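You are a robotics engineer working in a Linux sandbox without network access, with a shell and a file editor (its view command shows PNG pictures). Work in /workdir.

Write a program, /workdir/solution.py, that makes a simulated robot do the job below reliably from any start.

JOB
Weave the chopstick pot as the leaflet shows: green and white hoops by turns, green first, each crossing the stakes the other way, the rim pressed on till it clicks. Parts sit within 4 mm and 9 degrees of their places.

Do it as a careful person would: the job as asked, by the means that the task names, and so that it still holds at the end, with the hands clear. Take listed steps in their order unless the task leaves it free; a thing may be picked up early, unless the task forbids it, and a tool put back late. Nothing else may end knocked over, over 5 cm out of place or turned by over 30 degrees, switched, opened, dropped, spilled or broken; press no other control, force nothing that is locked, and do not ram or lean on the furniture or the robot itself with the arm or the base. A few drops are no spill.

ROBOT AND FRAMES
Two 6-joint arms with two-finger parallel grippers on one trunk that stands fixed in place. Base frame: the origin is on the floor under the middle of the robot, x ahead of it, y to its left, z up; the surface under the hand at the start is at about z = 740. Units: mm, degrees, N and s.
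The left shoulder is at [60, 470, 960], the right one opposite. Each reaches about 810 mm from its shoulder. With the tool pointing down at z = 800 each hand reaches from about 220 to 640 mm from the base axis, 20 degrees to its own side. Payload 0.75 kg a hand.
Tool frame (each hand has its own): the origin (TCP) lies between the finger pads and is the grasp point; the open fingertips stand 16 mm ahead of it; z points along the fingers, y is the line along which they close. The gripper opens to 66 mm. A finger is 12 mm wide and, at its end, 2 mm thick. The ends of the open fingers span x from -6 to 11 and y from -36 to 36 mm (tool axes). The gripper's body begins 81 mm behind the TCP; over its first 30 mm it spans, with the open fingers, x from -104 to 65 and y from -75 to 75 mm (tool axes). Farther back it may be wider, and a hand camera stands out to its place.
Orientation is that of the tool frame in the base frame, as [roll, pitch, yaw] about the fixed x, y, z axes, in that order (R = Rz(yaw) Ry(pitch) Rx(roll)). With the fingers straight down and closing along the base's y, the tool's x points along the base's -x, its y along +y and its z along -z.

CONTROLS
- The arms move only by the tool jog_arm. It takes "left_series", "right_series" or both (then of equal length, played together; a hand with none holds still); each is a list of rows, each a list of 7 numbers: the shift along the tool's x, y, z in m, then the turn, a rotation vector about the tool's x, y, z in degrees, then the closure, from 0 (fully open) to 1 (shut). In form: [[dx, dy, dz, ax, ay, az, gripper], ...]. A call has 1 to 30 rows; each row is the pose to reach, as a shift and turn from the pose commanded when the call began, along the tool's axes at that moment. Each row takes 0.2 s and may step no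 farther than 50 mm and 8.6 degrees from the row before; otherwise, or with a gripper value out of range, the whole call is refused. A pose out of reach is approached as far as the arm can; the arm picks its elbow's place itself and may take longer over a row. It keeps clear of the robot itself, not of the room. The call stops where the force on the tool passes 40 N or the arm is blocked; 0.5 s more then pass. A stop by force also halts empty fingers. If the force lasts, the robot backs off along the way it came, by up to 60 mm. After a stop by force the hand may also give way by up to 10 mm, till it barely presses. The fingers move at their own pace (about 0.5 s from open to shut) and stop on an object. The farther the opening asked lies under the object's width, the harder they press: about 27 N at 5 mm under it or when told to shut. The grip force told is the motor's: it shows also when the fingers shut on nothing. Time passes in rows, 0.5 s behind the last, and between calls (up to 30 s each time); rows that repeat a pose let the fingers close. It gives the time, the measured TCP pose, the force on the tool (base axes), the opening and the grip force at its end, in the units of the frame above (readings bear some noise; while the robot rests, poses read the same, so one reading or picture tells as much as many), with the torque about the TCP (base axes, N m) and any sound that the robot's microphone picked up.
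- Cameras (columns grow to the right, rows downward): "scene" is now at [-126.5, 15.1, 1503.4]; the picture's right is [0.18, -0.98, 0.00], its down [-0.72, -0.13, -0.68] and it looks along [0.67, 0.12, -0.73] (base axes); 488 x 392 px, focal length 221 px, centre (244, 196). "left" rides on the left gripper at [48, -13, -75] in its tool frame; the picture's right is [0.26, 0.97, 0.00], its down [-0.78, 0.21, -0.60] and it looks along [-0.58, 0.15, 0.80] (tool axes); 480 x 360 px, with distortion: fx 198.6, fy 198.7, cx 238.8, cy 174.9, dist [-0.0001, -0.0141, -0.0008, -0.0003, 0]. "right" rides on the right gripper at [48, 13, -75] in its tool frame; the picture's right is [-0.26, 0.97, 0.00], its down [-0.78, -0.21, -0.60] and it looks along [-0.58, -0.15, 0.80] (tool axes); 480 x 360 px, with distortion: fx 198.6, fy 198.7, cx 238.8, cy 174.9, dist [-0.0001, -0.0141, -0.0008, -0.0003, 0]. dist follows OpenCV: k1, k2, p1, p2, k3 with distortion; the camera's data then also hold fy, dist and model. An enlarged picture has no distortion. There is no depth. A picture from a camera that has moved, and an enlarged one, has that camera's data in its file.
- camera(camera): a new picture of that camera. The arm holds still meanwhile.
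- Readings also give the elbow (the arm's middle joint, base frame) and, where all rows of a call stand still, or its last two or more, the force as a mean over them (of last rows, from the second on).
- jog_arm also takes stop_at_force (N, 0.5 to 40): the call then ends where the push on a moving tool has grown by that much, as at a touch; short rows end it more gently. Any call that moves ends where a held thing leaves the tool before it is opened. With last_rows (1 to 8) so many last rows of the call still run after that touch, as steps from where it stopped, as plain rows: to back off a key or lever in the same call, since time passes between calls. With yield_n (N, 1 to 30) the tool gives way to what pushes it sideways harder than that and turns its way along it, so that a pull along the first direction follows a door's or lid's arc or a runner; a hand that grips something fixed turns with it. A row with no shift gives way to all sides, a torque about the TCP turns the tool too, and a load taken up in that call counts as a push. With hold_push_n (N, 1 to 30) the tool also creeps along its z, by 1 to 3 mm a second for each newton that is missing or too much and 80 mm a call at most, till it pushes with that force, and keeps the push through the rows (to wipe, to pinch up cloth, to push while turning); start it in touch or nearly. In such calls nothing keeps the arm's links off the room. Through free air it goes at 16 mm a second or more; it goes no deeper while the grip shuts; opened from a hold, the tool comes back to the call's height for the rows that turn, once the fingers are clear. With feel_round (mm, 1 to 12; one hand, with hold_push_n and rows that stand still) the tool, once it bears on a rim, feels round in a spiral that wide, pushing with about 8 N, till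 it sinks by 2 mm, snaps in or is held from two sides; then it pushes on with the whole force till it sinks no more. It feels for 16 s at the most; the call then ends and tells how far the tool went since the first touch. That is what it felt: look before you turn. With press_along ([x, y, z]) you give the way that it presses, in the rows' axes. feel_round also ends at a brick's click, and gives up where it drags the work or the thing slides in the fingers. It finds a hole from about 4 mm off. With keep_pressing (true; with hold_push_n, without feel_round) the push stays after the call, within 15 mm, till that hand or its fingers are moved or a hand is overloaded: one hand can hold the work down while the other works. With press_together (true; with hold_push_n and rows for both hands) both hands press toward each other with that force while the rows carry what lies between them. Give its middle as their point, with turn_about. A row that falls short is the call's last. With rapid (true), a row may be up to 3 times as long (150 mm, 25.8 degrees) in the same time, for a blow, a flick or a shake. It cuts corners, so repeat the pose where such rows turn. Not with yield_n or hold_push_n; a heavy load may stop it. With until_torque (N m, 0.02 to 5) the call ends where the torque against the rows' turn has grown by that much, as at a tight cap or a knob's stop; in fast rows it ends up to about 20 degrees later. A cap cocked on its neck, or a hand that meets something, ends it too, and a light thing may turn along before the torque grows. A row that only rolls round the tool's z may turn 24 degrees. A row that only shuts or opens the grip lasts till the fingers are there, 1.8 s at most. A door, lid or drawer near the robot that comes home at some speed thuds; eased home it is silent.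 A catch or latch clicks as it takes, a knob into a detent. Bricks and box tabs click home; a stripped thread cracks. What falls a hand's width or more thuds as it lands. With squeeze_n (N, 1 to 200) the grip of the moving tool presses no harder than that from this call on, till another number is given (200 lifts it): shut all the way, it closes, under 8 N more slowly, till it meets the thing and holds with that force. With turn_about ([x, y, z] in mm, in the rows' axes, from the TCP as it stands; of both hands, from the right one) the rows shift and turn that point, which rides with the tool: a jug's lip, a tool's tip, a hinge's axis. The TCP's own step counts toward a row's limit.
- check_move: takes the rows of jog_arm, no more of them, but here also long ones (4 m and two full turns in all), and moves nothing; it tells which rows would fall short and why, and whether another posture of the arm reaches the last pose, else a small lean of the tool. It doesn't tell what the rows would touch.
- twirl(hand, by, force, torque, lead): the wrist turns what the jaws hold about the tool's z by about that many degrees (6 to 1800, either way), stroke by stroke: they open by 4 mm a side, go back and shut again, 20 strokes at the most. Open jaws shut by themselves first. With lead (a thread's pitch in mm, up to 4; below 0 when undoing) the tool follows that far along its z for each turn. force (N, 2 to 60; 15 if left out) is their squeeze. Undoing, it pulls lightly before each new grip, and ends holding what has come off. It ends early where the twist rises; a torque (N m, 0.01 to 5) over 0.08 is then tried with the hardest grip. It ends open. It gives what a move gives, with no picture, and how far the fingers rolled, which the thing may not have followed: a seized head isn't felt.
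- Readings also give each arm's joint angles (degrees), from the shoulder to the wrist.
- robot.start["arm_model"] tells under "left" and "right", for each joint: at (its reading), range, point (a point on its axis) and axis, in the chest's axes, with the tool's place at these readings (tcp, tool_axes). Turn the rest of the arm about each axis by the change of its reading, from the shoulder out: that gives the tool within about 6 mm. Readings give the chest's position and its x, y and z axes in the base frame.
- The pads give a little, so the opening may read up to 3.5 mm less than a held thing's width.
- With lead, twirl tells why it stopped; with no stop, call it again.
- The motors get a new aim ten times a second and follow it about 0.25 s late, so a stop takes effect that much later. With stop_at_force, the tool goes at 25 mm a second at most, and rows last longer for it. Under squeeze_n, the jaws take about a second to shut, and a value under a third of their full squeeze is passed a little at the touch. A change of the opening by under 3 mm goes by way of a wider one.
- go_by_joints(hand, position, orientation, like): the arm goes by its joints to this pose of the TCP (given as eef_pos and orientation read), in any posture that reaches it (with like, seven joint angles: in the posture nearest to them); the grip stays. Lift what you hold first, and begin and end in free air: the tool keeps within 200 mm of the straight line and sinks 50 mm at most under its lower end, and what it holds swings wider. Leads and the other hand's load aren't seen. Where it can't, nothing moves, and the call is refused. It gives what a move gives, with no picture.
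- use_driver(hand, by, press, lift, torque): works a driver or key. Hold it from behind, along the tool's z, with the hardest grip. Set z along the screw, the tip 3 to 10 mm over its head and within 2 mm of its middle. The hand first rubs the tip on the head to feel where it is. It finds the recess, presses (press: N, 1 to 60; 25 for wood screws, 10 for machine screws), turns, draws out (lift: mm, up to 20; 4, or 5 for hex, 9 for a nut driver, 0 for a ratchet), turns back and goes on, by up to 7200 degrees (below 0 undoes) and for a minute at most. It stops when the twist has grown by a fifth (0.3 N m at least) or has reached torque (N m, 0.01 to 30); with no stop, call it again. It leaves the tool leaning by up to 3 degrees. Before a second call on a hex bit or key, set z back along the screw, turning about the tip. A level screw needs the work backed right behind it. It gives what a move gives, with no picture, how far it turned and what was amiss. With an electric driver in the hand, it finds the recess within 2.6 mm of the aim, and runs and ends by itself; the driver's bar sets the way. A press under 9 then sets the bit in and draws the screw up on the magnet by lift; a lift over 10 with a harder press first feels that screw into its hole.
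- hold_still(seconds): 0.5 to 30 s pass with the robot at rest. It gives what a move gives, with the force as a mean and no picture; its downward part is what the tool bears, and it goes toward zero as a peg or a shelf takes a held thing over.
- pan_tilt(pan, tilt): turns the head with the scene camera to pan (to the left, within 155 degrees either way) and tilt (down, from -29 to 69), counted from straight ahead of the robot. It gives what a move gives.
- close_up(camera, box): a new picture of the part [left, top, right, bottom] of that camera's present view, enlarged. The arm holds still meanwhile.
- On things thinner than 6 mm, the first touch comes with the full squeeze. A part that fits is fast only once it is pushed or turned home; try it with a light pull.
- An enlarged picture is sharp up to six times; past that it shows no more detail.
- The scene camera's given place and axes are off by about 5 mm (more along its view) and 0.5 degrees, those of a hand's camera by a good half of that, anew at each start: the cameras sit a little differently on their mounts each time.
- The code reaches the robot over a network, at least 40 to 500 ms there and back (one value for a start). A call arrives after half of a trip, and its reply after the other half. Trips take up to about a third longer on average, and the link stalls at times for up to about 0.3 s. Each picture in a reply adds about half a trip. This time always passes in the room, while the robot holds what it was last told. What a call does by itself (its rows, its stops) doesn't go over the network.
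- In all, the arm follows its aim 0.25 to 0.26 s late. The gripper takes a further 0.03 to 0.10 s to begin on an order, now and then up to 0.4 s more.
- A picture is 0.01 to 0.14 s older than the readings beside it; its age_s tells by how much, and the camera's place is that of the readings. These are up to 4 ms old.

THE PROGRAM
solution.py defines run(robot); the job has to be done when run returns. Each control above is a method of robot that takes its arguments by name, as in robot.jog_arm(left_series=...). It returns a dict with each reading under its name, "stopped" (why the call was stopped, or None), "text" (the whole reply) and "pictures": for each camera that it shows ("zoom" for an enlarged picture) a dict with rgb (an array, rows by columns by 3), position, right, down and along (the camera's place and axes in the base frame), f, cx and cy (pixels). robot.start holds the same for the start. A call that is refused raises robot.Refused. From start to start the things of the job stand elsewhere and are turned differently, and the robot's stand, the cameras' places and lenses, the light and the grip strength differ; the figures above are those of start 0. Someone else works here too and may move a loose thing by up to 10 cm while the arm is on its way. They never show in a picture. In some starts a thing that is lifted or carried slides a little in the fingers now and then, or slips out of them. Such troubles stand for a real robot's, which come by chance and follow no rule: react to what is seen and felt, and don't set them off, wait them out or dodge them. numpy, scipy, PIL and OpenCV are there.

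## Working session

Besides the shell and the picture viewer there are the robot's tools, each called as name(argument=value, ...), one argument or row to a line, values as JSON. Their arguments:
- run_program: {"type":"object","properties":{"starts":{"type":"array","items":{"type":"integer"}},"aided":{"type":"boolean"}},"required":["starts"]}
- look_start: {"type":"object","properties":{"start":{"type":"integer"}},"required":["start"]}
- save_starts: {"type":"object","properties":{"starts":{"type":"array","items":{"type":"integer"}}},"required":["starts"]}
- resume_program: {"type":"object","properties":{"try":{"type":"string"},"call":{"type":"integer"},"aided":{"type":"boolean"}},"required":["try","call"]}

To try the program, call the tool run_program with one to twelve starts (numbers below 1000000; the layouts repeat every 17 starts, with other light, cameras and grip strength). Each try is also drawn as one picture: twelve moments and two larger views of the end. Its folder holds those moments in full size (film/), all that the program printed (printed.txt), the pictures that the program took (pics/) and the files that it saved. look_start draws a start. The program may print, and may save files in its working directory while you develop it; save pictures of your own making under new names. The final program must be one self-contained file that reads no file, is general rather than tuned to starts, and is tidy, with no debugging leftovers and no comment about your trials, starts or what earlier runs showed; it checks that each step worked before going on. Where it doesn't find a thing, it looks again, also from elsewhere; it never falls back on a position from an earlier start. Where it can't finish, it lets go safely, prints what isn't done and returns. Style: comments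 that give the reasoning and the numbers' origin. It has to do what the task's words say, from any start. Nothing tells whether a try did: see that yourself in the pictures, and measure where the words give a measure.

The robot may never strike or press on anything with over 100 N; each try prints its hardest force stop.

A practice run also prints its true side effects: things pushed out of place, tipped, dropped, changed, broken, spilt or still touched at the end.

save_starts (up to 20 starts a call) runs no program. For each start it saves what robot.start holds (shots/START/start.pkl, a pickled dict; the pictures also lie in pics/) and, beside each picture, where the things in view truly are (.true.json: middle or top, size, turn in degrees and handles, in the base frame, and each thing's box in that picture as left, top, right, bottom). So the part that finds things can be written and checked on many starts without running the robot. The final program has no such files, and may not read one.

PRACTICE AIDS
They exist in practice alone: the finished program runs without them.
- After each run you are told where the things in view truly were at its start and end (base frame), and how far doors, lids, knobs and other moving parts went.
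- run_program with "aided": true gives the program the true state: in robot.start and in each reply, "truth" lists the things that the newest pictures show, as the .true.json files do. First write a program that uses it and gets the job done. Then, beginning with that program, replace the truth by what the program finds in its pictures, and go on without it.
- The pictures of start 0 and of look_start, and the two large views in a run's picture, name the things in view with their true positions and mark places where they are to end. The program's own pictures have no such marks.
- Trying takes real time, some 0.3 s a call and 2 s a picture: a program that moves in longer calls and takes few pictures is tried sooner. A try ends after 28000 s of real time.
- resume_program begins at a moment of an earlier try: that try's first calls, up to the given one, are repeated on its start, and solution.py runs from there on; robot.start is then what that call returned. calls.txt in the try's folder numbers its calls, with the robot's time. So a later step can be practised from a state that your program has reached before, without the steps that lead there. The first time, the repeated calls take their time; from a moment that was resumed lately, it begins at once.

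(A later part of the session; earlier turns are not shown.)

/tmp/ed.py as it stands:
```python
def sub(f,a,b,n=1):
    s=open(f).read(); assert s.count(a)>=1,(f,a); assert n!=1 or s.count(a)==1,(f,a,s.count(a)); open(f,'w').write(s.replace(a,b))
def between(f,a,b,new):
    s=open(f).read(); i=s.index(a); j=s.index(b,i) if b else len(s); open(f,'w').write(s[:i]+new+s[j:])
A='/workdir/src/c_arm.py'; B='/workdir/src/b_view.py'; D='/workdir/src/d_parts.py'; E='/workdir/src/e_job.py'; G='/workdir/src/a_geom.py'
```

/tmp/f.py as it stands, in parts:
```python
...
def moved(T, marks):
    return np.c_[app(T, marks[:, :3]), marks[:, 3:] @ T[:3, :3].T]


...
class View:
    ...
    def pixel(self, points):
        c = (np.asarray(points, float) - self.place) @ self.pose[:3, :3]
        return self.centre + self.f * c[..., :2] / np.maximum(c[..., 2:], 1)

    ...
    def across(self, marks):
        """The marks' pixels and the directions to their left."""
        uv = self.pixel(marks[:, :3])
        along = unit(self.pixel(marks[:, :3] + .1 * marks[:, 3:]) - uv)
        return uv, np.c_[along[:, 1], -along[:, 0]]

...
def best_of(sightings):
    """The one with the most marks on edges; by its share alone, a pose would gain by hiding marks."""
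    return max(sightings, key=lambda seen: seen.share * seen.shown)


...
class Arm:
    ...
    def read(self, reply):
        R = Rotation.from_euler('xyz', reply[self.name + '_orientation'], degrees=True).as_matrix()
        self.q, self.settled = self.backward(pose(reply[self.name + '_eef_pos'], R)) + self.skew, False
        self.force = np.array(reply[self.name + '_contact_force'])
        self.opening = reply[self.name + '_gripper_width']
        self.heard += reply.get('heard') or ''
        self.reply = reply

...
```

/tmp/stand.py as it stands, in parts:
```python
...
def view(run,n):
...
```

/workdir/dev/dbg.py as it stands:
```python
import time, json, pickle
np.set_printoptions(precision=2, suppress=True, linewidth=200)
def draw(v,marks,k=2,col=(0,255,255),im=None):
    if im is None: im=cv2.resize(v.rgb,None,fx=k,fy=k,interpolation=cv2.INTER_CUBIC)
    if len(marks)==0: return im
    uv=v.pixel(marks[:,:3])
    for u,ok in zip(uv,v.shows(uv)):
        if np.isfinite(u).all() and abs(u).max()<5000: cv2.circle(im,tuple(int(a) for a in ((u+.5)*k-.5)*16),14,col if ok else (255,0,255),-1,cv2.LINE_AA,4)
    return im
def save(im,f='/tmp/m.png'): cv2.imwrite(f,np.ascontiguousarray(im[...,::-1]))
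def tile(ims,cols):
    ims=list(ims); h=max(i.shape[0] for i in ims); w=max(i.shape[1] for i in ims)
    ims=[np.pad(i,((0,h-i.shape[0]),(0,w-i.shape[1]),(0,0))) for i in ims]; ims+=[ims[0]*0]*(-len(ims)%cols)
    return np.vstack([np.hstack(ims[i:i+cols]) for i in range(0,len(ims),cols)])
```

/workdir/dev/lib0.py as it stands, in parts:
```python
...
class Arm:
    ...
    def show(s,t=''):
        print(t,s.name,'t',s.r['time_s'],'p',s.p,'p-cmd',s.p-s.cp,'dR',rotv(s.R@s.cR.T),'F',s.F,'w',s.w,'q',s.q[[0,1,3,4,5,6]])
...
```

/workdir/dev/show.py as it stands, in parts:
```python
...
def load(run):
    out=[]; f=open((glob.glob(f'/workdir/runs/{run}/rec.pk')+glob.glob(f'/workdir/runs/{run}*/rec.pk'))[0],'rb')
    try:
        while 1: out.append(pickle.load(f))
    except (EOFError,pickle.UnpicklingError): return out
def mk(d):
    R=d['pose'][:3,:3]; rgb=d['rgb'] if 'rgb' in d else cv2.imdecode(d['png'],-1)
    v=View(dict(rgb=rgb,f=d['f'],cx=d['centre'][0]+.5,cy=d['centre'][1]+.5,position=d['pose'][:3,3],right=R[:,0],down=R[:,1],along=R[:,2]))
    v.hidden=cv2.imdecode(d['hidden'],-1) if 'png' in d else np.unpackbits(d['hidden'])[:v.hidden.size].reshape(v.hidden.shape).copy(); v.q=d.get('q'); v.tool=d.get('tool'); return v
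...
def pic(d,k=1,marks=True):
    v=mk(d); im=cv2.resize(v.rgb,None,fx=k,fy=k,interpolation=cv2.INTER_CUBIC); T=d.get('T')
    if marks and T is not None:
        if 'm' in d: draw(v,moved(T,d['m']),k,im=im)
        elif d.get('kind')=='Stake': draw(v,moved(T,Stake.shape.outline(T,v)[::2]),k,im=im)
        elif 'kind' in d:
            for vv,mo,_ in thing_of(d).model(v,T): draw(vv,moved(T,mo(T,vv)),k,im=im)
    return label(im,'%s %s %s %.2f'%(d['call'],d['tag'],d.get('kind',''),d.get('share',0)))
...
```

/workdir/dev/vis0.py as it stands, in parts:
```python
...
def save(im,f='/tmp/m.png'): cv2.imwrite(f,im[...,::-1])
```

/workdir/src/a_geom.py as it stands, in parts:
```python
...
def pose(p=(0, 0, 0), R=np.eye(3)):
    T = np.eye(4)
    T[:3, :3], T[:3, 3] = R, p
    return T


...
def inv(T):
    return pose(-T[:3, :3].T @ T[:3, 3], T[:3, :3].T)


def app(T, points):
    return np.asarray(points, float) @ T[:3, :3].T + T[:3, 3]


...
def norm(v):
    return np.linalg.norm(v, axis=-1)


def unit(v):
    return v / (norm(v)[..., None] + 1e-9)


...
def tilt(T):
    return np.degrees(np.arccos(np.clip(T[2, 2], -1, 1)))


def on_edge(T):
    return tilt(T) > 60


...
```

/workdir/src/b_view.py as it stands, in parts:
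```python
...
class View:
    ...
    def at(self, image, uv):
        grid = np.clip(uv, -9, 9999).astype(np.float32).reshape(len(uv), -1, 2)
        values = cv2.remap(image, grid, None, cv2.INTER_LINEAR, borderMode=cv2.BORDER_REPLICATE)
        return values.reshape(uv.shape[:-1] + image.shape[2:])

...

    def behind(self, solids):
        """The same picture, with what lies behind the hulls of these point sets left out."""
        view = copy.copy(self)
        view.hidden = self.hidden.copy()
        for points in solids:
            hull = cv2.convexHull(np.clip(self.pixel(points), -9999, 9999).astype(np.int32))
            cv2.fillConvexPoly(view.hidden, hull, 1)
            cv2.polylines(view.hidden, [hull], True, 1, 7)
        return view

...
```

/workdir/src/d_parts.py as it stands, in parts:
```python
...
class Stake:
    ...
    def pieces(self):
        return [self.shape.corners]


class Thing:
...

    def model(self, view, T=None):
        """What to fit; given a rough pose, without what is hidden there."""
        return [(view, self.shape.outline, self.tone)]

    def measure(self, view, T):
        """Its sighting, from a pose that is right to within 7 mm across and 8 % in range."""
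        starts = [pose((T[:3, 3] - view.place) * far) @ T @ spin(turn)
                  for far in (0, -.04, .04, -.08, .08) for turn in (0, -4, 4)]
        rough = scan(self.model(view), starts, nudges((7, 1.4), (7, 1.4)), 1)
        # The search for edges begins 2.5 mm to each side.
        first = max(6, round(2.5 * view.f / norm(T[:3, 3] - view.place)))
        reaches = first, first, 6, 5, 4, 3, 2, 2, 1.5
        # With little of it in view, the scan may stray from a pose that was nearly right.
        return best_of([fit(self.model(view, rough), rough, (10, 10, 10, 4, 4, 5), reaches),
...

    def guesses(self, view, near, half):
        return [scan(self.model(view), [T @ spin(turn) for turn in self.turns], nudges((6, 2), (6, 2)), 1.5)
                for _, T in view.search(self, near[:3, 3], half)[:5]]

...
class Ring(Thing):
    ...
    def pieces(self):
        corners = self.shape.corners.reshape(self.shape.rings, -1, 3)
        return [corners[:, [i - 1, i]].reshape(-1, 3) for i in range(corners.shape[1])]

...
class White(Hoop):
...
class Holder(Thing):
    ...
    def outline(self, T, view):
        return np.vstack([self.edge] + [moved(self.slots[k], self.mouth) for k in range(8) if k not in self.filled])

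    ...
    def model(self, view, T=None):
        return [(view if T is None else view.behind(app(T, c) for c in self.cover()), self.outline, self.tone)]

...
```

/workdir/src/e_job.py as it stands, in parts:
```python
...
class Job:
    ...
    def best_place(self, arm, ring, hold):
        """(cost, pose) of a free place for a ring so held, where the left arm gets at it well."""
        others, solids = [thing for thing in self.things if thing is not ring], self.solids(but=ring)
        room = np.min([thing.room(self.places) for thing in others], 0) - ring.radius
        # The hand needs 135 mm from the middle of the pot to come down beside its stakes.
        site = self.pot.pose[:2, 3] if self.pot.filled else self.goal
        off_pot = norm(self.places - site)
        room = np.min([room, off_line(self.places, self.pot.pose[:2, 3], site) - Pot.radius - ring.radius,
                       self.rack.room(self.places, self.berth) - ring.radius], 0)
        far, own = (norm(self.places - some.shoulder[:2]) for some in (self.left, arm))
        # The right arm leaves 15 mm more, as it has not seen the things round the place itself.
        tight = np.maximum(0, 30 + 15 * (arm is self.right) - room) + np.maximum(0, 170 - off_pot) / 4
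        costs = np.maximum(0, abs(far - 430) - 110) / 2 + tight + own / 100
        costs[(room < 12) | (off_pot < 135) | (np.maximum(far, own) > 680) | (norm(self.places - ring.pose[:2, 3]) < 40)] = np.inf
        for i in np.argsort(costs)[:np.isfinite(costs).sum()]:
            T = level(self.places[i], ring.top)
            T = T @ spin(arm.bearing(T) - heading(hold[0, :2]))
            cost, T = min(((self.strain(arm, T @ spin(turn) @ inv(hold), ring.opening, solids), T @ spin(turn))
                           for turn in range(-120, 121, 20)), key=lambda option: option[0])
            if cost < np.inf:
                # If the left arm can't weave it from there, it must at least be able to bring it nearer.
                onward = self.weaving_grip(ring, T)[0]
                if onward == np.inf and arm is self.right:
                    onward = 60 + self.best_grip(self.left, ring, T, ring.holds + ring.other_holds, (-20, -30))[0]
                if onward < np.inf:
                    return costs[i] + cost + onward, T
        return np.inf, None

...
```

run_program(
  starts=[1,2,3,4,15,16],
)

```text
start 1: the program ran to its end; ended at 238 s after 86 calls; force stops 0; side effects: none; picture: runs/039_start1/film.png
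truly, at the start (base frame, mm): wooden pot foot middle [438.0, 22.0, 753.0], turned 45.0 degrees; bamboo stake middle [294.0, 195.0, 821.0], turned -89.0 degrees; bamboo stake middle [294.0, 171.0, 821.0], turned -89.0 degrees; bamboo stake middle [295.0, 140.0, 821.0], turned -89.0 degrees; bamboo stake middle [295.0, 115.0, 821.0], turned -89.0 degrees; bamboo stake middle [296.0, 84.0, 821.0], turned -89.0 degrees; bamboo stake middle [296.0, 59.0, 821.0], turned -89.0 degrees; bamboo stake middle [296.0, 31.0, 821.0], turned -89.0 degrees; bamboo stake middle [297.0, 0.0, 821.0], turned -89.0 degrees; strap hoop middle [338.0, 317.0, 747.0], turned -114.0 degrees; strap hoop middle [331.0, -155.0, 747.0], turned 81.0 degrees; strap hoop middle [367.0, 491.0, 747.0], turned -136.0 degrees; strap hoop middle [424.0, -289.0, 747.0], turned -63.0 degrees; strap hoop middle [615.0, 86.0, 747.0], turned 129.0 degrees; strap hoop middle [458.0, -152.0, 747.0], turned -7.0 degrees; strap hoop middle [495.0, 397.0, 747.0], turned 2.0 degrees
truly, at the end (base frame, mm): wooden pot foot middle [438.0, 22.0, 753.0], turned 45.0 degrees; bamboo stake middle [294.0, 195.0, 821.0], turned -89.0 degrees; bamboo stake middle [294.0, 171.0, 821.0], turned -89.0 degrees; bamboo stake middle [295.0, 140.0, 821.0], turned -89.0 degrees; bamboo stake middle [295.0, 115.0, 821.0], turned -89.0 degrees; bamboo stake middle [296.0, 84.0, 821.0], turned -89.0 degrees; bamboo stake middle [296.0, 59.0, 821.0], turned -89.0 degrees; bamboo stake middle [296.0, 31.0, 821.0], turned -89.0 degrees; bamboo stake middle [297.0, 4.0, 821.0], turned -89.0 degrees; strap hoop middle [338.0, 317.0, 747.0], turned -114.0 degrees; strap hoop middle [289.0, -35.0, 762.0], turned 27.0 degrees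; strap hoop middle [367.0, 491.0, 747.0], turned -136.0 degrees; strap hoop middle [424.0, -289.0, 747.0], turned -63.0 degrees; strap hoop middle [615.0, 86.0, 747.0], turned 129.0 degrees; strap hoop middle [458.0, -152.0, 747.0], turned -7.0 degrees; strap hoop middle [495.0, 397.0, 747.0], turned 2.0 degrees
43 stand [array([ 360., -200.])]
    the white hoop is nowhere near its old place
    lift askew
                                                                         ~~~~~~~^^^^^^^^^^^^^^^^^^^^^^^^^^^^^^^^^^^^^^^^^^^^^^^^^^^^^^
  File "solution.py", line 2209, in attempt
    try: f(*a)
         ~^^^^
  File "solution.py", line 1654, in clear_away
    act, *details = cheapest(self.ferries(ring), f'move a {ring.name}')
                    ~~~~~~~~^^^^^^^^^^^^^^^^^^^^^^^^^^^^^^^^^^^^^^^^^^^
  File "solution.py", line 1213, in cheapest
    best = min(options, key=lambda option: option[0], default=(np.inf,))
  File "solution.py", line 1566, in ferries
    yield cost + self.best_place(arm, ring, hold)[0], self.take_ring, ring, arm, G, hold, True
                 ~~~~~~~~~~~~~~~^^^^^^^^^^^^^^^^^
  File "solution.py", line 1539, in best_place
    off_pot = norm(self.places - site)
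                   ~~~~~~~~~~~~^~~~~~
TypeError: unsupported operand type(s) for -: 'float' and 'NoneType'

start 2: the program ran to its end; ended at 332 s after 122 calls; force stops 0; side effects: none; picture: runs/039_start2/film.png
truly, at the start (base frame, mm): wooden pot foot middle [452.0, 68.0, 753.0], turned -174.0 degrees; bamboo stake middle [277.0, 233.0, 821.0], turned -96.0 degrees; bamboo stake middle [274.0, 208.0, 821.0], turned -96.0 degrees; bamboo stake middle [271.0, 177.0, 821.0], turned -96.0 degrees; bamboo stake middle [268.0, 153.0, 821.0], turned -96.0 degrees; bamboo stake middle [265.0, 121.0, 821.0], turned -96.0 degrees; bamboo stake middle [262.0, 97.0, 821.0], turned -96.0 degrees; bamboo stake middle [259.0, 69.0, 821.0], turned -96.0 degrees; bamboo stake middle [256.0, 38.0, 821.0], turned -96.0 degrees; strap hoop middle [411.0, 208.0, 747.0], turned 19.0 degrees; strap hoop middle [301.0, -96.0, 747.0], turned -88.0 degrees; strap hoop middle [332.0, 422.0, 747.0], turned -93.0 degrees; strap hoop middle [292.0, -298.0, 747.0], turned -54.0 degrees; strap hoop middle [573.0, 310.0, 747.0], turned -60.0 degrees; strap hoop middle [446.0, -160.0, 747.0], turned 5.0 degrees; strap hoop middle [439.0, 424.0, 747.0], turned -93.0 degrees
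truly, at the end (base frame, mm): wooden pot foot middle [452.0, 68.0, 753.0], turned -174.0 degrees; bamboo stake middle [277.0, 233.0, 821.0], turned -96.0 degrees; bamboo stake middle [274.0, 208.0, 821.0], turned -96.0 degrees; bamboo stake middle [271.0, 177.0, 821.0], turned -96.0 degrees; bamboo stake middle [268.0, 153.0, 821.0], turned -96.0 degrees; bamboo stake middle [265.0, 121.0, 821.0], turned -96.0 degrees; bamboo stake middle [262.0, 97.0, 821.0], turned -96.0 degrees; bamboo stake middle [259.0, 69.0, 821.0], turned -96.0 degrees; bamboo stake middle [256.0, 38.0, 821.0], turned -96.0 degrees; strap hoop middle [411.0, 208.0, 747.0], turned 19.0 degrees; strap hoop middle [301.0, -96.0, 747.0], turned -88.0 degrees; strap hoop middle [332.0, 422.0, 747.0], turned -93.0 degrees; strap hoop middle [292.0, -298.0, 747.0], turned -54.0 degrees; strap hoop middle [573.0, 310.0, 747.0], turned -60.0 degrees; strap hoop middle [446.0, -160.0, 747.0], turned 5.0 degrees; strap hoop middle [439.0, 424.0, 747.0], turned -93.0 degrees
45 stand [array([ 480., -245.])]
    the white hoop is nowhere near its old place
    topple
    the white hoop is not where it was
    topple
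    the white hoop is not where it was
    topple
    lift askew
                                                                         ~~~~~~~^^^^^^^^^^^^^^^^^^^^^^^^^^^^^^^^^^^^^^^^^^^^^^^^^^^^^^
  File "solution.py", line 2209, in attempt
    try: f(*a)
         ~^^^^
  File "solution.py", line 1654, in clear_away
    act, *details = cheapest(self.ferries(ring), f'move a {ring.name}')
                    ~~~~~~~~^^^^^^^^^^^^^^^^^^^^^^^^^^^^^^^^^^^^^^^^^^^
  File "solution.py", line 1213, in cheapest
    best = min(options, key=lambda option: option[0], default=(np.inf,))
  File "solution.py", line 1566, in ferries
    yield cost + self.best_place(arm, ring, hold)[0], self.take_ring, ring, arm, G, hold, True
                 ~~~~~~~~~~~~~~~^^^^^^^^^^^^^^^^^
  File "solution.py", line 1539, in best_place
    off_pot = norm(self.places - site)
                   ~~~~~~~~~~~~^~~~~~
TypeError: unsupported operand type(s) for -: 'float' and 'NoneType'

start 3: the program ran to its end; ended at 356 s after 126 calls; force stops 0; side effects: none; picture: runs/039_start3/film.png
truly, at the start (base frame, mm): wooden pot foot middle [465.0, 210.0, 753.0], turned 4.0 degrees; bamboo stake middle [331.0, 222.0, 821.0], turned -115.0 degrees; bamboo stake middle [321.0, 200.0, 821.0], turned -115.0 degrees; bamboo stake middle [307.0, 172.0, 821.0], turned -115.0 degrees; bamboo stake middle [297.0, 149.0, 821.0], turned -115.0 degrees; bamboo stake middle [284.0, 121.0, 821.0], turned -115.0 degrees; bamboo stake middle [273.0, 99.0, 821.0], turned -115.0 degrees; bamboo stake middle [262.0, 73.0, 821.0], turned -115.0 degrees; bamboo stake middle [248.0, 45.0, 821.0], turned -115.0 degrees; strap hoop middle [260.0, 345.0, 747.0], turned -77.0 degrees; strap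 hoop middle [293.0, -44.0, 747.0], turned -84.0 degrees; strap hoop middle [310.0, 471.0, 747.0], turned 74.0 degrees; strap hoop middle [274.0, -171.0, 747.0], turned -36.0 degrees; strap hoop middle [450.0, 367.0, 747.0], turned 12.0 degrees; strap hoop middle [412.0, -49.0, 747.0], turned 170.0 degrees; strap hoop middle [575.0, 571.0, 747.0], turned -77.0 degrees
truly, at the end (base frame, mm): wooden pot foot middle [465.0, 210.0, 753.0], turned 4.0 degrees; bamboo stake middle [331.0, 222.0, 821.0], turned -115.0 degrees; bamboo stake middle [321.0, 200.0, 821.0], turned -115.0 degrees; bamboo stake middle [307.0, 172.0, 821.0], turned -115.0 degrees; bamboo stake middle [297.0, 149.0, 821.0], turned -115.0 degrees; bamboo stake middle [284.0, 121.0, 821.0], turned -115.0 degrees; bamboo stake middle [273.0, 99.0, 821.0], turned -115.0 degrees; bamboo stake middle [262.0, 73.0, 821.0], turned -115.0 degrees; bamboo stake middle [248.0, 45.0, 821.0], turned -115.0 degrees; strap hoop middle [260.0, 345.0, 747.0], turned -77.0 degrees; strap hoop middle [293.0, -44.0, 747.0], turned -84.0 degrees; strap hoop middle [310.0, 471.0, 747.0], turned 74.0 degrees; strap hoop middle [274.0, -171.0, 747.0], turned -36.0 degrees; strap hoop middle [313.0, 380.0, 756.0], turned 22.0 degrees; strap hoop middle [412.0, -49.0, 747.0], turned 170.0 degrees; strap hoop middle [575.0, 571.0, 747.0], turned -77.0 degrees
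43 stand [array([ 480., -170.])]
    the white hoop is nowhere near its old place
    topple
    the white hoop is not where it was
    topple
    the white hoop is not where it was
    topple
109 lean [('green hoop', array([315., 385.]))]
    lift askew
                                                                         ~~~~~~~^^^^^^^^^^^^^^^^^^^^^^^^^^^^^^^^^^^^^^^^^^^^^^^^^^^^^^
  File "solution.py", line 2209, in attempt
    try: f(*a)
         ~^^^^
  File "solution.py", line 1654, in clear_away
    act, *details = cheapest(self.ferries(ring), f'move a {ring.name}')
                    ~~~~~~~~^^^^^^^^^^^^^^^^^^^^^^^^^^^^^^^^^^^^^^^^^^^
  File "solution.py", line 1213, in cheapest
    best = min(options, key=lambda option: option[0], default=(np.inf,))
  File "solution.py", line 1566, in ferries
    yield cost + self.best_place(arm, ring, hold)[0], self.take_ring, ring, arm, G, hold, True
                 ~~~~~~~~~~~~~~~^^^^^^^^^^^^^^^^^
  File "solution.py", line 1539, in best_place
    off_pot = norm(self.places - site)
                   ~~~~~~~~~~~~^~~~~~
TypeError: unsupported operand type(s) for -: 'float' and 'NoneType'

start 4: the program ran to its end; ended at 388 s after 148 calls; force stops 0; side effects: none; picture: runs/039_start4/film.png
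truly, at the start (base frame, mm): wooden pot foot middle [371.0, 114.0, 753.0], turned -22.0 degrees; bamboo stake middle [250.0, 137.0, 821.0], turned -86.0 degrees; bamboo stake middle [251.0, 113.0, 821.0], turned -86.0 degrees; bamboo stake middle [253.0, 81.0, 821.0], turned -86.0 degrees; bamboo stake middle [255.0, 57.0, 821.0], turned -86.0 degrees; bamboo stake middle [257.0, 26.0, 821.0], turned -86.0 degrees; bamboo stake middle [259.0, 1.0, 821.0], turned -86.0 degrees; bamboo stake middle [261.0, -27.0, 821.0], turned -86.0 degrees; bamboo stake middle [263.0, -58.0, 821.0], turned -86.0 degrees; strap hoop middle [280.0, 245.0, 747.0], turned -101.0 degrees; strap hoop middle [241.0, -162.0, 747.0], turned -74.0 degrees; strap hoop middle [266.0, 413.0, 747.0], turned 43.0 degrees; strap hoop middle [237.0, -309.0, 747.0], turned -54.0 degrees; strap hoop middle [497.0, 257.0, 747.0], turned 98.0 degrees; strap hoop middle [353.0, -41.0, 747.0], turned 171.0 degrees; strap hoop middle [523.0, 373.0, 747.0], turned 92.0 degrees
truly, at the end (base frame, mm): wooden pot foot middle [371.0, 114.0, 753.0], turned -22.0 degrees; bamboo stake middle [250.0, 137.0, 821.0], turned -86.0 degrees; bamboo stake middle [251.0, 113.0, 821.0], turned -86.0 degrees; bamboo stake middle [253.0, 81.0, 821.0], turned -86.0 degrees; bamboo stake middle [255.0, 57.0, 821.0], turned -86.0 degrees; bamboo stake middle [257.0, 26.0, 821.0], turned -86.0 degrees; bamboo stake middle [259.0, 1.0, 821.0], turned -86.0 degrees; bamboo stake middle [261.0, -27.0, 821.0], turned -86.0 degrees; bamboo stake middle [263.0, -58.0, 821.0], turned -86.0 degrees; strap hoop middle [280.0, 245.0, 747.0], turned -101.0 degrees; strap hoop middle [241.0, -162.0, 747.0], turned -74.0 degrees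; strap hoop middle [266.0, 413.0, 747.0], turned 43.0 degrees; strap hoop middle [237.0, -309.0, 747.0], turned -54.0 degrees; strap hoop middle [497.0, 257.0, 747.0], turned 98.0 degrees; strap hoop middle [468.0, -161.0, 776.0], turned 17.0 degrees; strap hoop middle [523.0, 373.0, 747.0], turned 92.0 degrees
56 stand [array([ 465., -170.])]
    topple
    the white hoop is not where it was
    topple
    the white hoop is not where it was
    the white hoop is nowhere near its old place
    topple
    the white hoop is not where it was
    topple
    the white hoop is not where it was
    the white hoop is nowhere near its old place
GAVE UP

start 15: the program ran to its end; ended at 157 s after 75 calls; force stops 0; side effects: none; picture: runs/039_start15/film.png
truly, at the start (base frame, mm): wooden pot foot middle [409.0, 137.0, 753.0], turned 170.0 degrees; bamboo stake middle [221.0, 259.0, 821.0], turned -90.0 degrees; bamboo stake middle [222.0, 235.0, 821.0], turned -90.0 degrees; bamboo stake middle [222.0, 203.0, 821.0], turned -90.0 degrees; bamboo stake middle [222.0, 179.0, 821.0], turned -90.0 degrees; bamboo stake middle [222.0, 147.0, 821.0], turned -90.0 degrees; bamboo stake middle [222.0, 123.0, 821.0], turned -90.0 degrees; bamboo stake middle [222.0, 95.0, 821.0], turned -90.0 degrees; bamboo stake middle [222.0, 63.0, 821.0], turned -90.0 degrees; strap hoop middle [221.0, 336.0, 747.0], turned -89.0 degrees; strap hoop middle [235.0, -32.0, 747.0], turned 42.0 degrees; strap hoop middle [231.0, 455.0, 747.0], turned 47.0 degrees; strap hoop middle [295.0, -306.0, 747.0], turned -21.0 degrees; strap hoop middle [362.0, 338.0, 747.0], turned 66.0 degrees; strap hoop middle [368.0, -85.0, 747.0], turned -17.0 degrees; strap hoop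 middle [364.0, 508.0, 747.0], turned 14.0 degrees
truly, at the end (base frame, mm): wooden pot foot middle [409.0, 137.0, 753.0], turned 170.0 degrees; bamboo stake middle [221.0, 259.0, 821.0], turned -90.0 degrees; bamboo stake middle [222.0, 235.0, 821.0], turned -90.0 degrees; bamboo stake middle [222.0, 203.0, 821.0], turned -90.0 degrees; bamboo stake middle [222.0, 179.0, 821.0], turned -90.0 degrees; bamboo stake middle [222.0, 147.0, 821.0], turned -90.0 degrees; bamboo stake middle [222.0, 123.0, 821.0], turned -90.0 degrees; bamboo stake middle [222.0, 95.0, 821.0], turned -90.0 degrees; bamboo stake middle [222.0, 63.0, 821.0], turned -90.0 degrees; strap hoop middle [221.0, 336.0, 747.0], turned -89.0 degrees; strap hoop middle [235.0, -32.0, 747.0], turned 42.0 degrees; strap hoop middle [415.0, 363.0, 757.0], turned 117.0 degrees; strap hoop middle [377.0, -293.0, 747.0], turned -19.0 degrees; strap hoop middle [362.0, 338.0, 747.0], turned 66.0 degrees; strap hoop middle [368.0, -85.0, 747.0], turned -17.0 degrees; strap hoop middle [364.0, 508.0, 747.0], turned 14.0 degrees
    the white hoop is not where it was
45 stand [None]
54 lean [('green hoop', array([420., 370.]))]
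    lift askew
                                                                         ~~~~~~~^^^^^^^^^^^^^^^^^^^^^^^^^^^^^^^^^^^^^^^^^^^^^^^^^^^^^^
  File "solution.py", line 2209, in attempt
    try: f(*a)
         ~^^^^
  File "solution.py", line 1654, in clear_away
    act, *details = cheapest(self.ferries(ring), f'move a {ring.name}')
                    ~~~~~~~~^^^^^^^^^^^^^^^^^^^^^^^^^^^^^^^^^^^^^^^^^^^
  File "solution.py", line 1213, in cheapest
    best = min(options, key=lambda option: option[0], default=(np.inf,))
  File "solution.py", line 1566, in ferries
    yield cost + self.best_place(arm, ring, hold)[0], self.take_ring, ring, arm, G, hold, True
                 ~~~~~~~~~~~~~~~^^^^^^^^^^^^^^^^^
  File "solution.py", line 1539, in best_place
    off_pot = norm(self.places - site)
                   ~~~~~~~~~~~~^~~~~~
TypeError: unsupported operand type(s) for -: 'float' and 'NoneType'

start 16: the program ran to its end; ended at 304 s after 113 calls; force stops 0; side effects: none; picture: runs/039_start16/film.png
truly, at the start (base frame, mm): wooden pot foot middle [489.0, 231.0, 753.0], turned -8.0 degrees; bamboo stake middle [296.0, 353.0, 821.0], turned -104.0 degrees; bamboo stake middle [290.0, 329.0, 821.0], turned -104.0 degrees; bamboo stake middle [282.0, 299.0, 821.0], turned -104.0 degrees; bamboo stake middle [276.0, 275.0, 821.0], turned -104.0 degrees; bamboo stake middle [269.0, 244.0, 821.0], turned -104.0 degrees; bamboo stake middle [263.0, 221.0, 821.0], turned -104.0 degrees; bamboo stake middle [257.0, 193.0, 821.0], turned -104.0 degrees; bamboo stake middle [249.0, 163.0, 821.0], turned -104.0 degrees; strap hoop middle [401.0, 348.0, 747.0], turned -179.0 degrees; strap hoop middle [290.0, 11.0, 747.0], turned -96.0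 degrees; strap hoop middle [302.0, 482.0, 747.0], turned -39.0 degrees; strap hoop middle [345.0, -153.0, 747.0], turned -27.0 degrees; strap hoop middle [554.0, 391.0, 747.0], turned 177.0 degrees; strap hoop middle [462.0, 86.0, 747.0], turned -9.0 degrees; strap hoop middle [428.0, 545.0, 747.0], turned 175.0 degrees
truly, at the end (base frame, mm): wooden pot foot middle [489.0, 231.0, 753.0], turned -8.0 degrees; bamboo stake middle [296.0, 353.0, 821.0], turned -104.0 degrees; bamboo stake middle [290.0, 329.0, 821.0], turned -104.0 degrees; bamboo stake middle [282.0, 299.0, 821.0], turned -104.0 degrees; bamboo stake middle [276.0, 275.0, 821.0], turned -104.0 degrees; bamboo stake middle [269.0, 244.0, 821.0], turned -104.0 degrees; bamboo stake middle [263.0, 221.0, 821.0], turned -104.0 degrees; bamboo stake middle [257.0, 193.0, 821.0], turned -104.0 degrees; bamboo stake middle [249.0, 163.0, 821.0], turned -104.0 degrees; strap hoop middle [401.0, 348.0, 747.0], turned -179.0 degrees; strap hoop middle [290.0, 11.0, 747.0], turned -96.0 degrees; strap hoop middle [302.0, 482.0, 747.0], turned -39.0 degrees; strap hoop middle [345.0, -153.0, 747.0], turned -27.0 degrees; strap hoop middle [554.0, 391.0, 747.0], turned 177.0 degrees; strap hoop middle [462.0, 86.0, 747.0], turned -9.0 degrees; strap hoop middle [428.0, 545.0, 747.0], turned 175.0 degrees
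43 stand [array([ 450., -140.])]
    topple
    the white hoop is not where it was
    topple
    the white hoop is not where it was
    the white hoop is nowhere near its old place
    topple
    lift askew
                                                                         ~~~~~~~^^^^^^^^^^^^^^^^^^^^^^^^^^^^^^^^^^^^^^^^^^^^^^^^^^^^^^
  File "solution.py", line 2209, in attempt
    try: f(*a)
         ~^^^^
  File "solution.py", line 1654, in clear_away
    act, *details = cheapest(self.ferries(ring), f'move a {ring.name}')
                    ~~~~~~~~^^^^^^^^^^^^^^^^^^^^^^^^^^^^^^^^^^^^^^^^^^^
  File "solution.py", line 1213, in cheapest
    best = min(options, key=lambda option: option[0], default=(np.inf,))
  File "solution.py", line 1566, in ferries
    yield cost + self.best_place(arm, ring, hold)[0], self.take_ring, ring, arm, G, hold, True
                 ~~~~~~~~~~~~~~~^^^^^^^^^^^^^^^^^
  File "solution.py", line 1539, in best_place
    off_pot = norm(self.places - site)
                   ~~~~~~~~~~~~^~~~~~
TypeError: unsupported operand type(s) for -: 'float' and 'NoneType'
```

```bash
cd /workdir; awk '/TRIAL/{f=1} f' runs/039_start2/log.txt | grep -v "trim\|rise" | cut -c1-170 | tail -22; cat > /tmp/tp.py <<'E'
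exec(open('/workdir/dev/show.py').read().split("if __name__")[0])
ims=[]
for s in (2,3,4,16):
    R=load(f'039_start{s}')
    ims+=[pic(d) for d in R if d['tag']=='see' and tilt(d['T0'])>60][:3]
    ims+=[pic([d for d in R if d['tag']=='seek'][-1])]
save(tile(ims,4))
E
python3 /tmp/tp.py
```

```text
  49   110     see right white hoop [ 414.15 -300.07  754.26    0.25   -0.18   84.43] moved [-0.76  1.29  0.12 -0.49 -1.05  0.15] 0.79 [-0.12 -0.77  1.6   2.38 -2.86 -0.1
  52   117   at [-0.65 -1.06  0.26  0.05 -0.33 -0.13]
  55   120     held white hoop [ 0.55  0.18  2.02 -2.79  1.56  0.03] 0.79 0.1
  71   173 TROUBLE the white hoop is nowhere near its old place
  76   187     see left green hoop [413.13 214.62 754.96  -0.67   3.27  21.46] moved False 0.97 [ 0.97 -0.18  0.41 -0.22  0.93 -1.8 ]
  76   187     see left green hoop [571.4  322.58 746.28  -0.52  -5.51  31.14] moved False 0.85 FALLEN 5
  78   195     see left green hoop [326.12 429.3  755.45  -0.78   0.49  88.49] moved False 0.86 [ 1.04 -0.39  0.83 -0.45  0.86 -1.33]
  78   195     see left green hoop [435.23 435.38 752.61   7.03  -5.79  -1.21] moved False 0.92 FALLEN 9
  81   209     see right rim [593.17 -99.36 757.39  -0.01  -0.09  -3.95] moved False 0.98 [-0.26 -0.08  1.27  2.53 -2.59 -0.54]
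  81   209     see right white hoop [ 455.41 -151.78  757.12   -2.41    1.98    4.75] moved False 0.95 [-0.22 -0.66  1.49  2.56 -2.98 -0.53]
  81   209     see right white hoop [307.76 -87.11 757.32  -2.35  -0.61   2.66] moved False 0.88 [-0.71 -0.65  1.47  3.18 -2.92 -1.84]
  83   216     see right white hoop [ 296.94 -294.17  754.67    1.91   -0.48   35.  ] moved False 0.94 [-0.01 -0.78  1.54  2.21 -2.74  0.18]
  93   252     see right white hoop [ 496.34 -248.86  801.31   91.13    4.26    5.06] moved False 0.86 FALLEN 91
  93   252 topple right [ 495.61 -241.75] [ 492.42 -199.11  811.  ] [ 499.12 -263.77  811.  ] 0.0
  96   262 TROUBLE the white hoop is not where it was
 104   283     see right white hoop [ 496.65 -246.17  797.64   90.32    4.19    5.28] moved [ 0.54 -3.73 -2.56 -0.81  0.12  0.15] 0.7 FALLEN 90
 104   283 topple right [ 495.9  -239.06] [ 494.37 -197.92  811.  ] [ 501.2  -262.56  811.  ] 0.0
 107   290 TROUBLE the white hoop is not where it was
 115   310     see right white hoop [ 496.69 -246.06  797.62   90.35    3.83    5.56] moved [ 0.05 -0.02 -0.11  0.01 -0.06  0.41] 0.71 FALLEN 90
 115   310 topple right [ 495.94 -238.95] [ 494.64 -200.08  811.  ] [ 501.4  -264.73  811.  ] 0.0
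 118   319     see right white hoop [ 487.35 -238.65  787.77   89.12    3.78    6.27] moved [-8.7  -9.73 -8.28 -1.24  0.45  0.42] 0.72 FALLEN 89
 122   331     see right white hoop [ 502.64 -279.75  756.97   -1.26    4.12    6.16] moved [  7.56 -25.4    3.85  -1.39   4.35   6.01] 0.94 [-0.17 -0.48  1.29  2.53 -3.1
```

View /tmp/m.png

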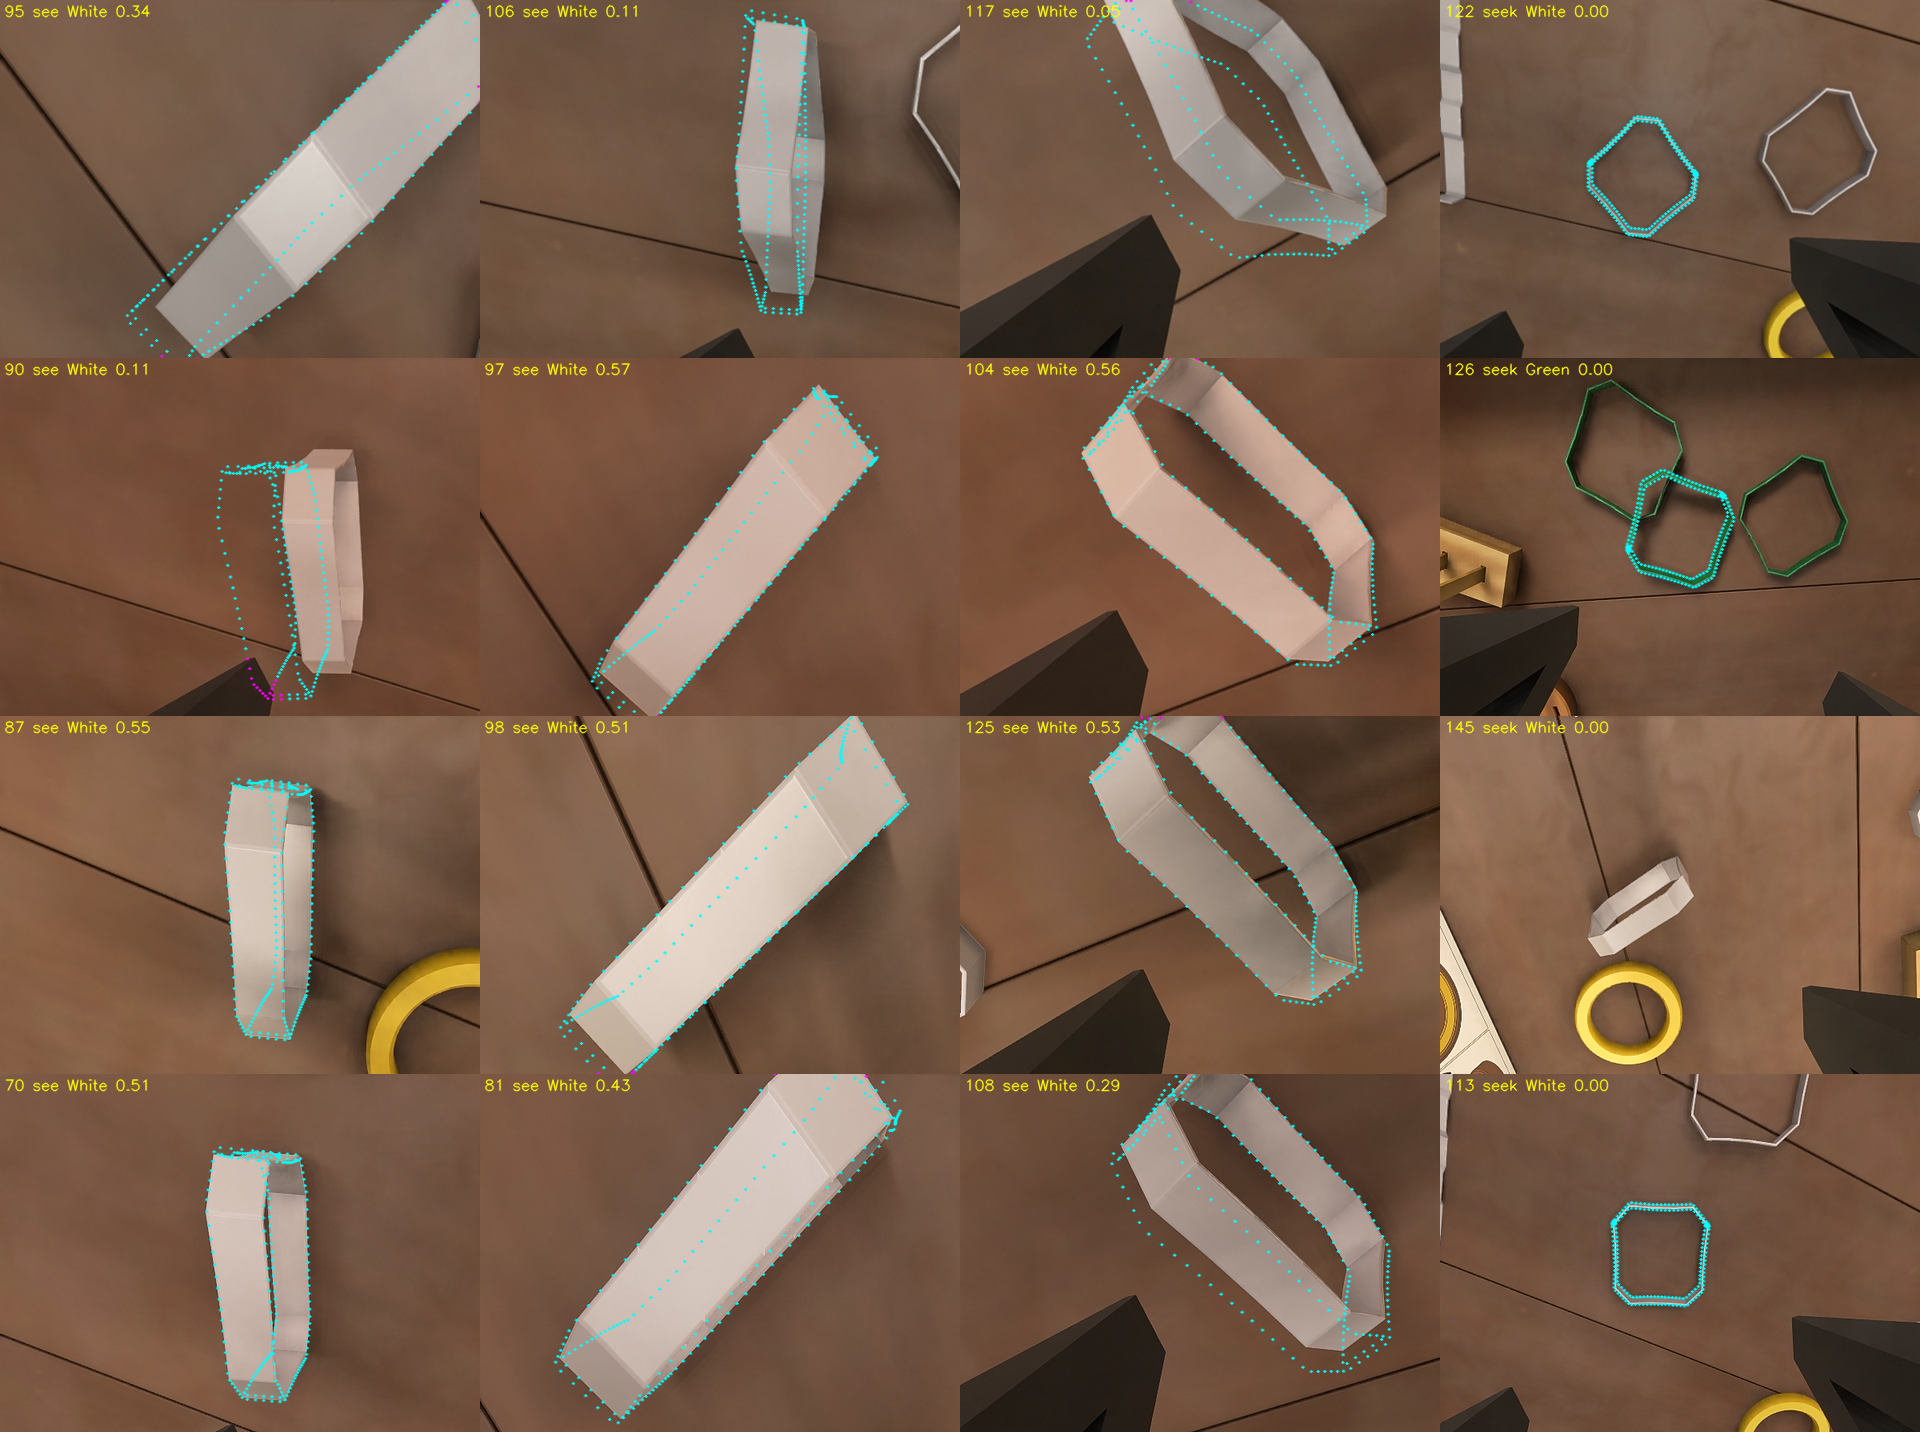

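```bash
cd /workdir; python3 - <<'E'
exec(open('/tmp/ed.py').read())
sub(E,'''site = self.pot.pose[:2, 3] if self.pot.filled else self.goal''','''site = self.pot.pose[:2, 3] if self.pot.filled or self.goal is None else self.goal''')
sub(D,'''    def guesses(self, view, near, half):
        """After a fall''','''    def model(self, view, T=None):
        return [(view, self.contour, self.tone)] if T is not None and on_edge(T) else super().model(view)

    def contour(self, T, view):
        """Its outline, less the marks that lie against its own wall, as many do when it stands on its edge."""
        marks, wall = self.shape.outline(T, view), np.zeros_like(view.hidden)
        for piece in self.pieces():
            cv2.fillConvexPoly(wall, view.hull(app(T, piece)), 1)
        uv, left = view.across(moved(T, marks))
        return marks[view.at(wall, uv - 2 * left) == 0]

    def guesses(self, view, near, half):
        """After a fall''')
sub(B,'''            hull = cv2.convexHull(np.clip(self.pixel(points), -9999, 9999).astype(np.int32))
''','''            hull = self.hull(points)
''')
sub(B,'''    def behind(self, solids):''','''    def hull(self, points):
        return cv2.convexHull(np.clip(self.pixel(points), -9999, 9999).astype(np.int32))

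    def behind(self, solids):''')
E
cat > /tmp/sb.py <<'E'
exec(open('/workdir/dev/show.py').read().split("if __name__")[0])
TR={2:((487,-235),60,116),3:((480,-165),58,104),4:((468,-161),72,148),16:((450,-135),58,108)}
for s in map(int,sys.argv[1:]):
    xy,a,b=TR[s]; tr=[]; fp=[]; done=[]
    for d in load(f'039_start{s}'):
        if d['tag'] not in ('over','seek','refind') or not a<=d['call']<=b or (d['tag']=='over' and d['spot'][1,3]>160): continue
        if any(abs(d['pose']-P).max()<3 for P in done): continue
        done.append(d['pose']); v=mk(d); r=White(True); near=d.get('spot',d.get('T0'))
        S=[r.measure(v,T) for T in r.guesses(v,near,dict(over=230,seek=125,refind=40)[d['tag']]) if on_edge(T)]
        f=lambda x:'%s%d:%d/%.2f/%.1f/z%d'%(d['tag'][0],d['call'],np.degrees(np.arcsin(abs(unit(app(inv(x.pose),v.place))[2]))),x.share,x.shown,app(x.pose,r.shape.corners)[:,2].min()-740)
        T=[x for x in S if norm(x.pose[:2,3]-xy)<50]
        if T: tr.append(f(best_of(T)))
        fp+=[f(x) for x in S if norm(x.pose[:2,3]-xy)>=50 and x.share>.55 and x.shown>.3]
    print(s,'TRUE',*tr); print(s,'FALSE',*fp)
E
export OMP_NUM_THREADS=1; (python3 /tmp/sb.py 2 3 > /tmp/o1 & python3 /tmp/sb.py 4 16 > /tmp/o2; wait); cat /tmp/o1 /tmp/o2
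```

```text
2 TRUE s67:4/0.98/1.0/z0 s69:8/0.94/1.0/z1 s71:13/0.84/1.0/z4 o81:2/0.96/1.0/z39 o85:0/1.00/0.7/z34 o87:27/0.28/0.4/z0 o93:18/0.94/0.8/z19 r96:1/0.83/1.0/z6 s100:5/0.96/1.0/z2 s102:6/0.92/1.0/z7 s104:14/0.83/1.0/z4 r107:13/0.95/1.0/z0 s111:4/0.96/1.0/z2 s113:6/0.93/1.0/z1
2 FALSE o81:21/0.59/0.4/z0 o83:0/0.83/1.0/z2 o83:0/0.88/1.0/z2 o83:48/0.67/1.0/z-19 o85:3/0.78/0.6/z2 o87:1/0.96/1.0/z-5 o87:1/0.91/1.0/z-20 o87:2/0.70/1.0/z22 o91:2/0.88/1.0/z33 o91:3/0.70/1.0/z0 o91:23/0.65/0.6/z16 o91:0/0.86/1.0/z-25 o91:1/0.83/1.0/z-5 o91:1/0.88/1.0/z-4 o91:47/0.89/0.6/z-14 o93:0/0.82/1.0/z-29 o93:1/0.84/0.9/z-28 o93:5/0.75/1.0/z-27 o93:5/0.82/1.0/z-40 o93:0/0.64/1.0/z50 o93:0/0.69/1.0/z2
3 TRUE s66:5/0.98/1.0/z0 s68:7/0.93/1.0/z4 s70:13/0.91/1.0/z2 o82:5/0.94/1.0/z3 o84:2/0.96/0.8/z37 o86:11/0.98/0.9/z1 o88:23/1.00/0.4/z22 r91:12/0.99/1.0/z-3 s95:5/0.98/1.0/z1 r98:4/0.90/1.0/z4 s102:4/0.93/1.0/z2
3 FALSE s68:10/0.56/0.8/z-19 o82:1/0.88/1.0/z-34 o82:1/0.61/1.0/z0 o82:1/0.59/1.0/z0 o82:5/0.63/0.6/z-28 o84:0/0.81/1.0/z0 o84:0/0.90/1.0/z0 o84:20/0.76/0.4/z-43 o84:13/0.69/0.4/z0 o84:50/0.65/1.0/z-6 o86:21/0.71/0.6/z18 o86:0/0.66/1.0/z-5 o86:0/0.65/1.0/z30 o86:6/0.71/0.6/z-25 o86:4/0.77/0.6/z-31 o88:0/0.98/0.9/z21 o88:1/0.91/1.0/z-4 o88:1/0.91/1.0/z-4 o88:1/0.86/1.0/z2 o88:1/0.87/1.0/z-21 o88:1/0.86/1.0/z8 o88:1/0.82/1.0/z0
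4 TRUE s81:4/0.99/1.0/z-1 s83:6/0.98/1.0/z2 s85:15/0.92/1.0/z1 r88:12/0.99/1.0/z-2 s92:5/0.97/1.0/z1 s94:6/0.92/1.0/z0 s96:14/0.79/1.0/z0 r99:4/0.74/1.0/z4 o117:7/0.96/1.0/z4 o119:1/0.98/0.7/z3 o121:12/0.98/0.8/z8 o123:25/1.00/0.4/z1 r126:20/0.82/1.0/z-1 s130:5/0.98/1.0/z1 s132:6/0.89/1.0/z5 s134:14/0.86/1.0/z1 r137:12/0.99/1.0/z-2
4 FALSE o119:48/0.59/1.0/z-32 o121:29/0.63/1.0/z10 o121:0/0.64/1.0/z11 o121:2/0.70/1.0/z-47 o123:2/0.85/1.0/z-6 o123:1/0.88/1.0/z-13 o123:1/0.80/1.0/z-32 o123:12/0.56/1.0/z-46
16 TRUE s64:5/0.98/1.0/z1 s66:6/0.96/1.0/z6 s68:14/0.90/1.0/z4 r71:15/0.78/1.0/z0 s75:4/0.98/1.0/z4 s77:5/0.91/1.0/z6 s79:13/0.80/1.0/z4 r82:6/0.81/1.0/z0 o102:9/0.99/1.0/z7 o104:2/0.92/0.9/z1 o106:14/1.00/0.7/z15
16 FALSE s66:0/0.61/1.0/z22 s77:2/0.59/1.0/z-7 o95:1/0.60/1.0/z-23 o102:1/0.89/1.0/z-21 o104:3/0.82/0.5/z-13 o104:6/0.59/1.0/z0 o104:0/0.90/0.8/z-1 o104:0/0.90/1.0/z0 o104:1/0.80/1.0/z0 o104:0/0.86/1.0/z-7 o106:18/0.59/0.6/z18 o106:2/0.63/1.0/z3 o106:2/0.75/1.0/z1
```

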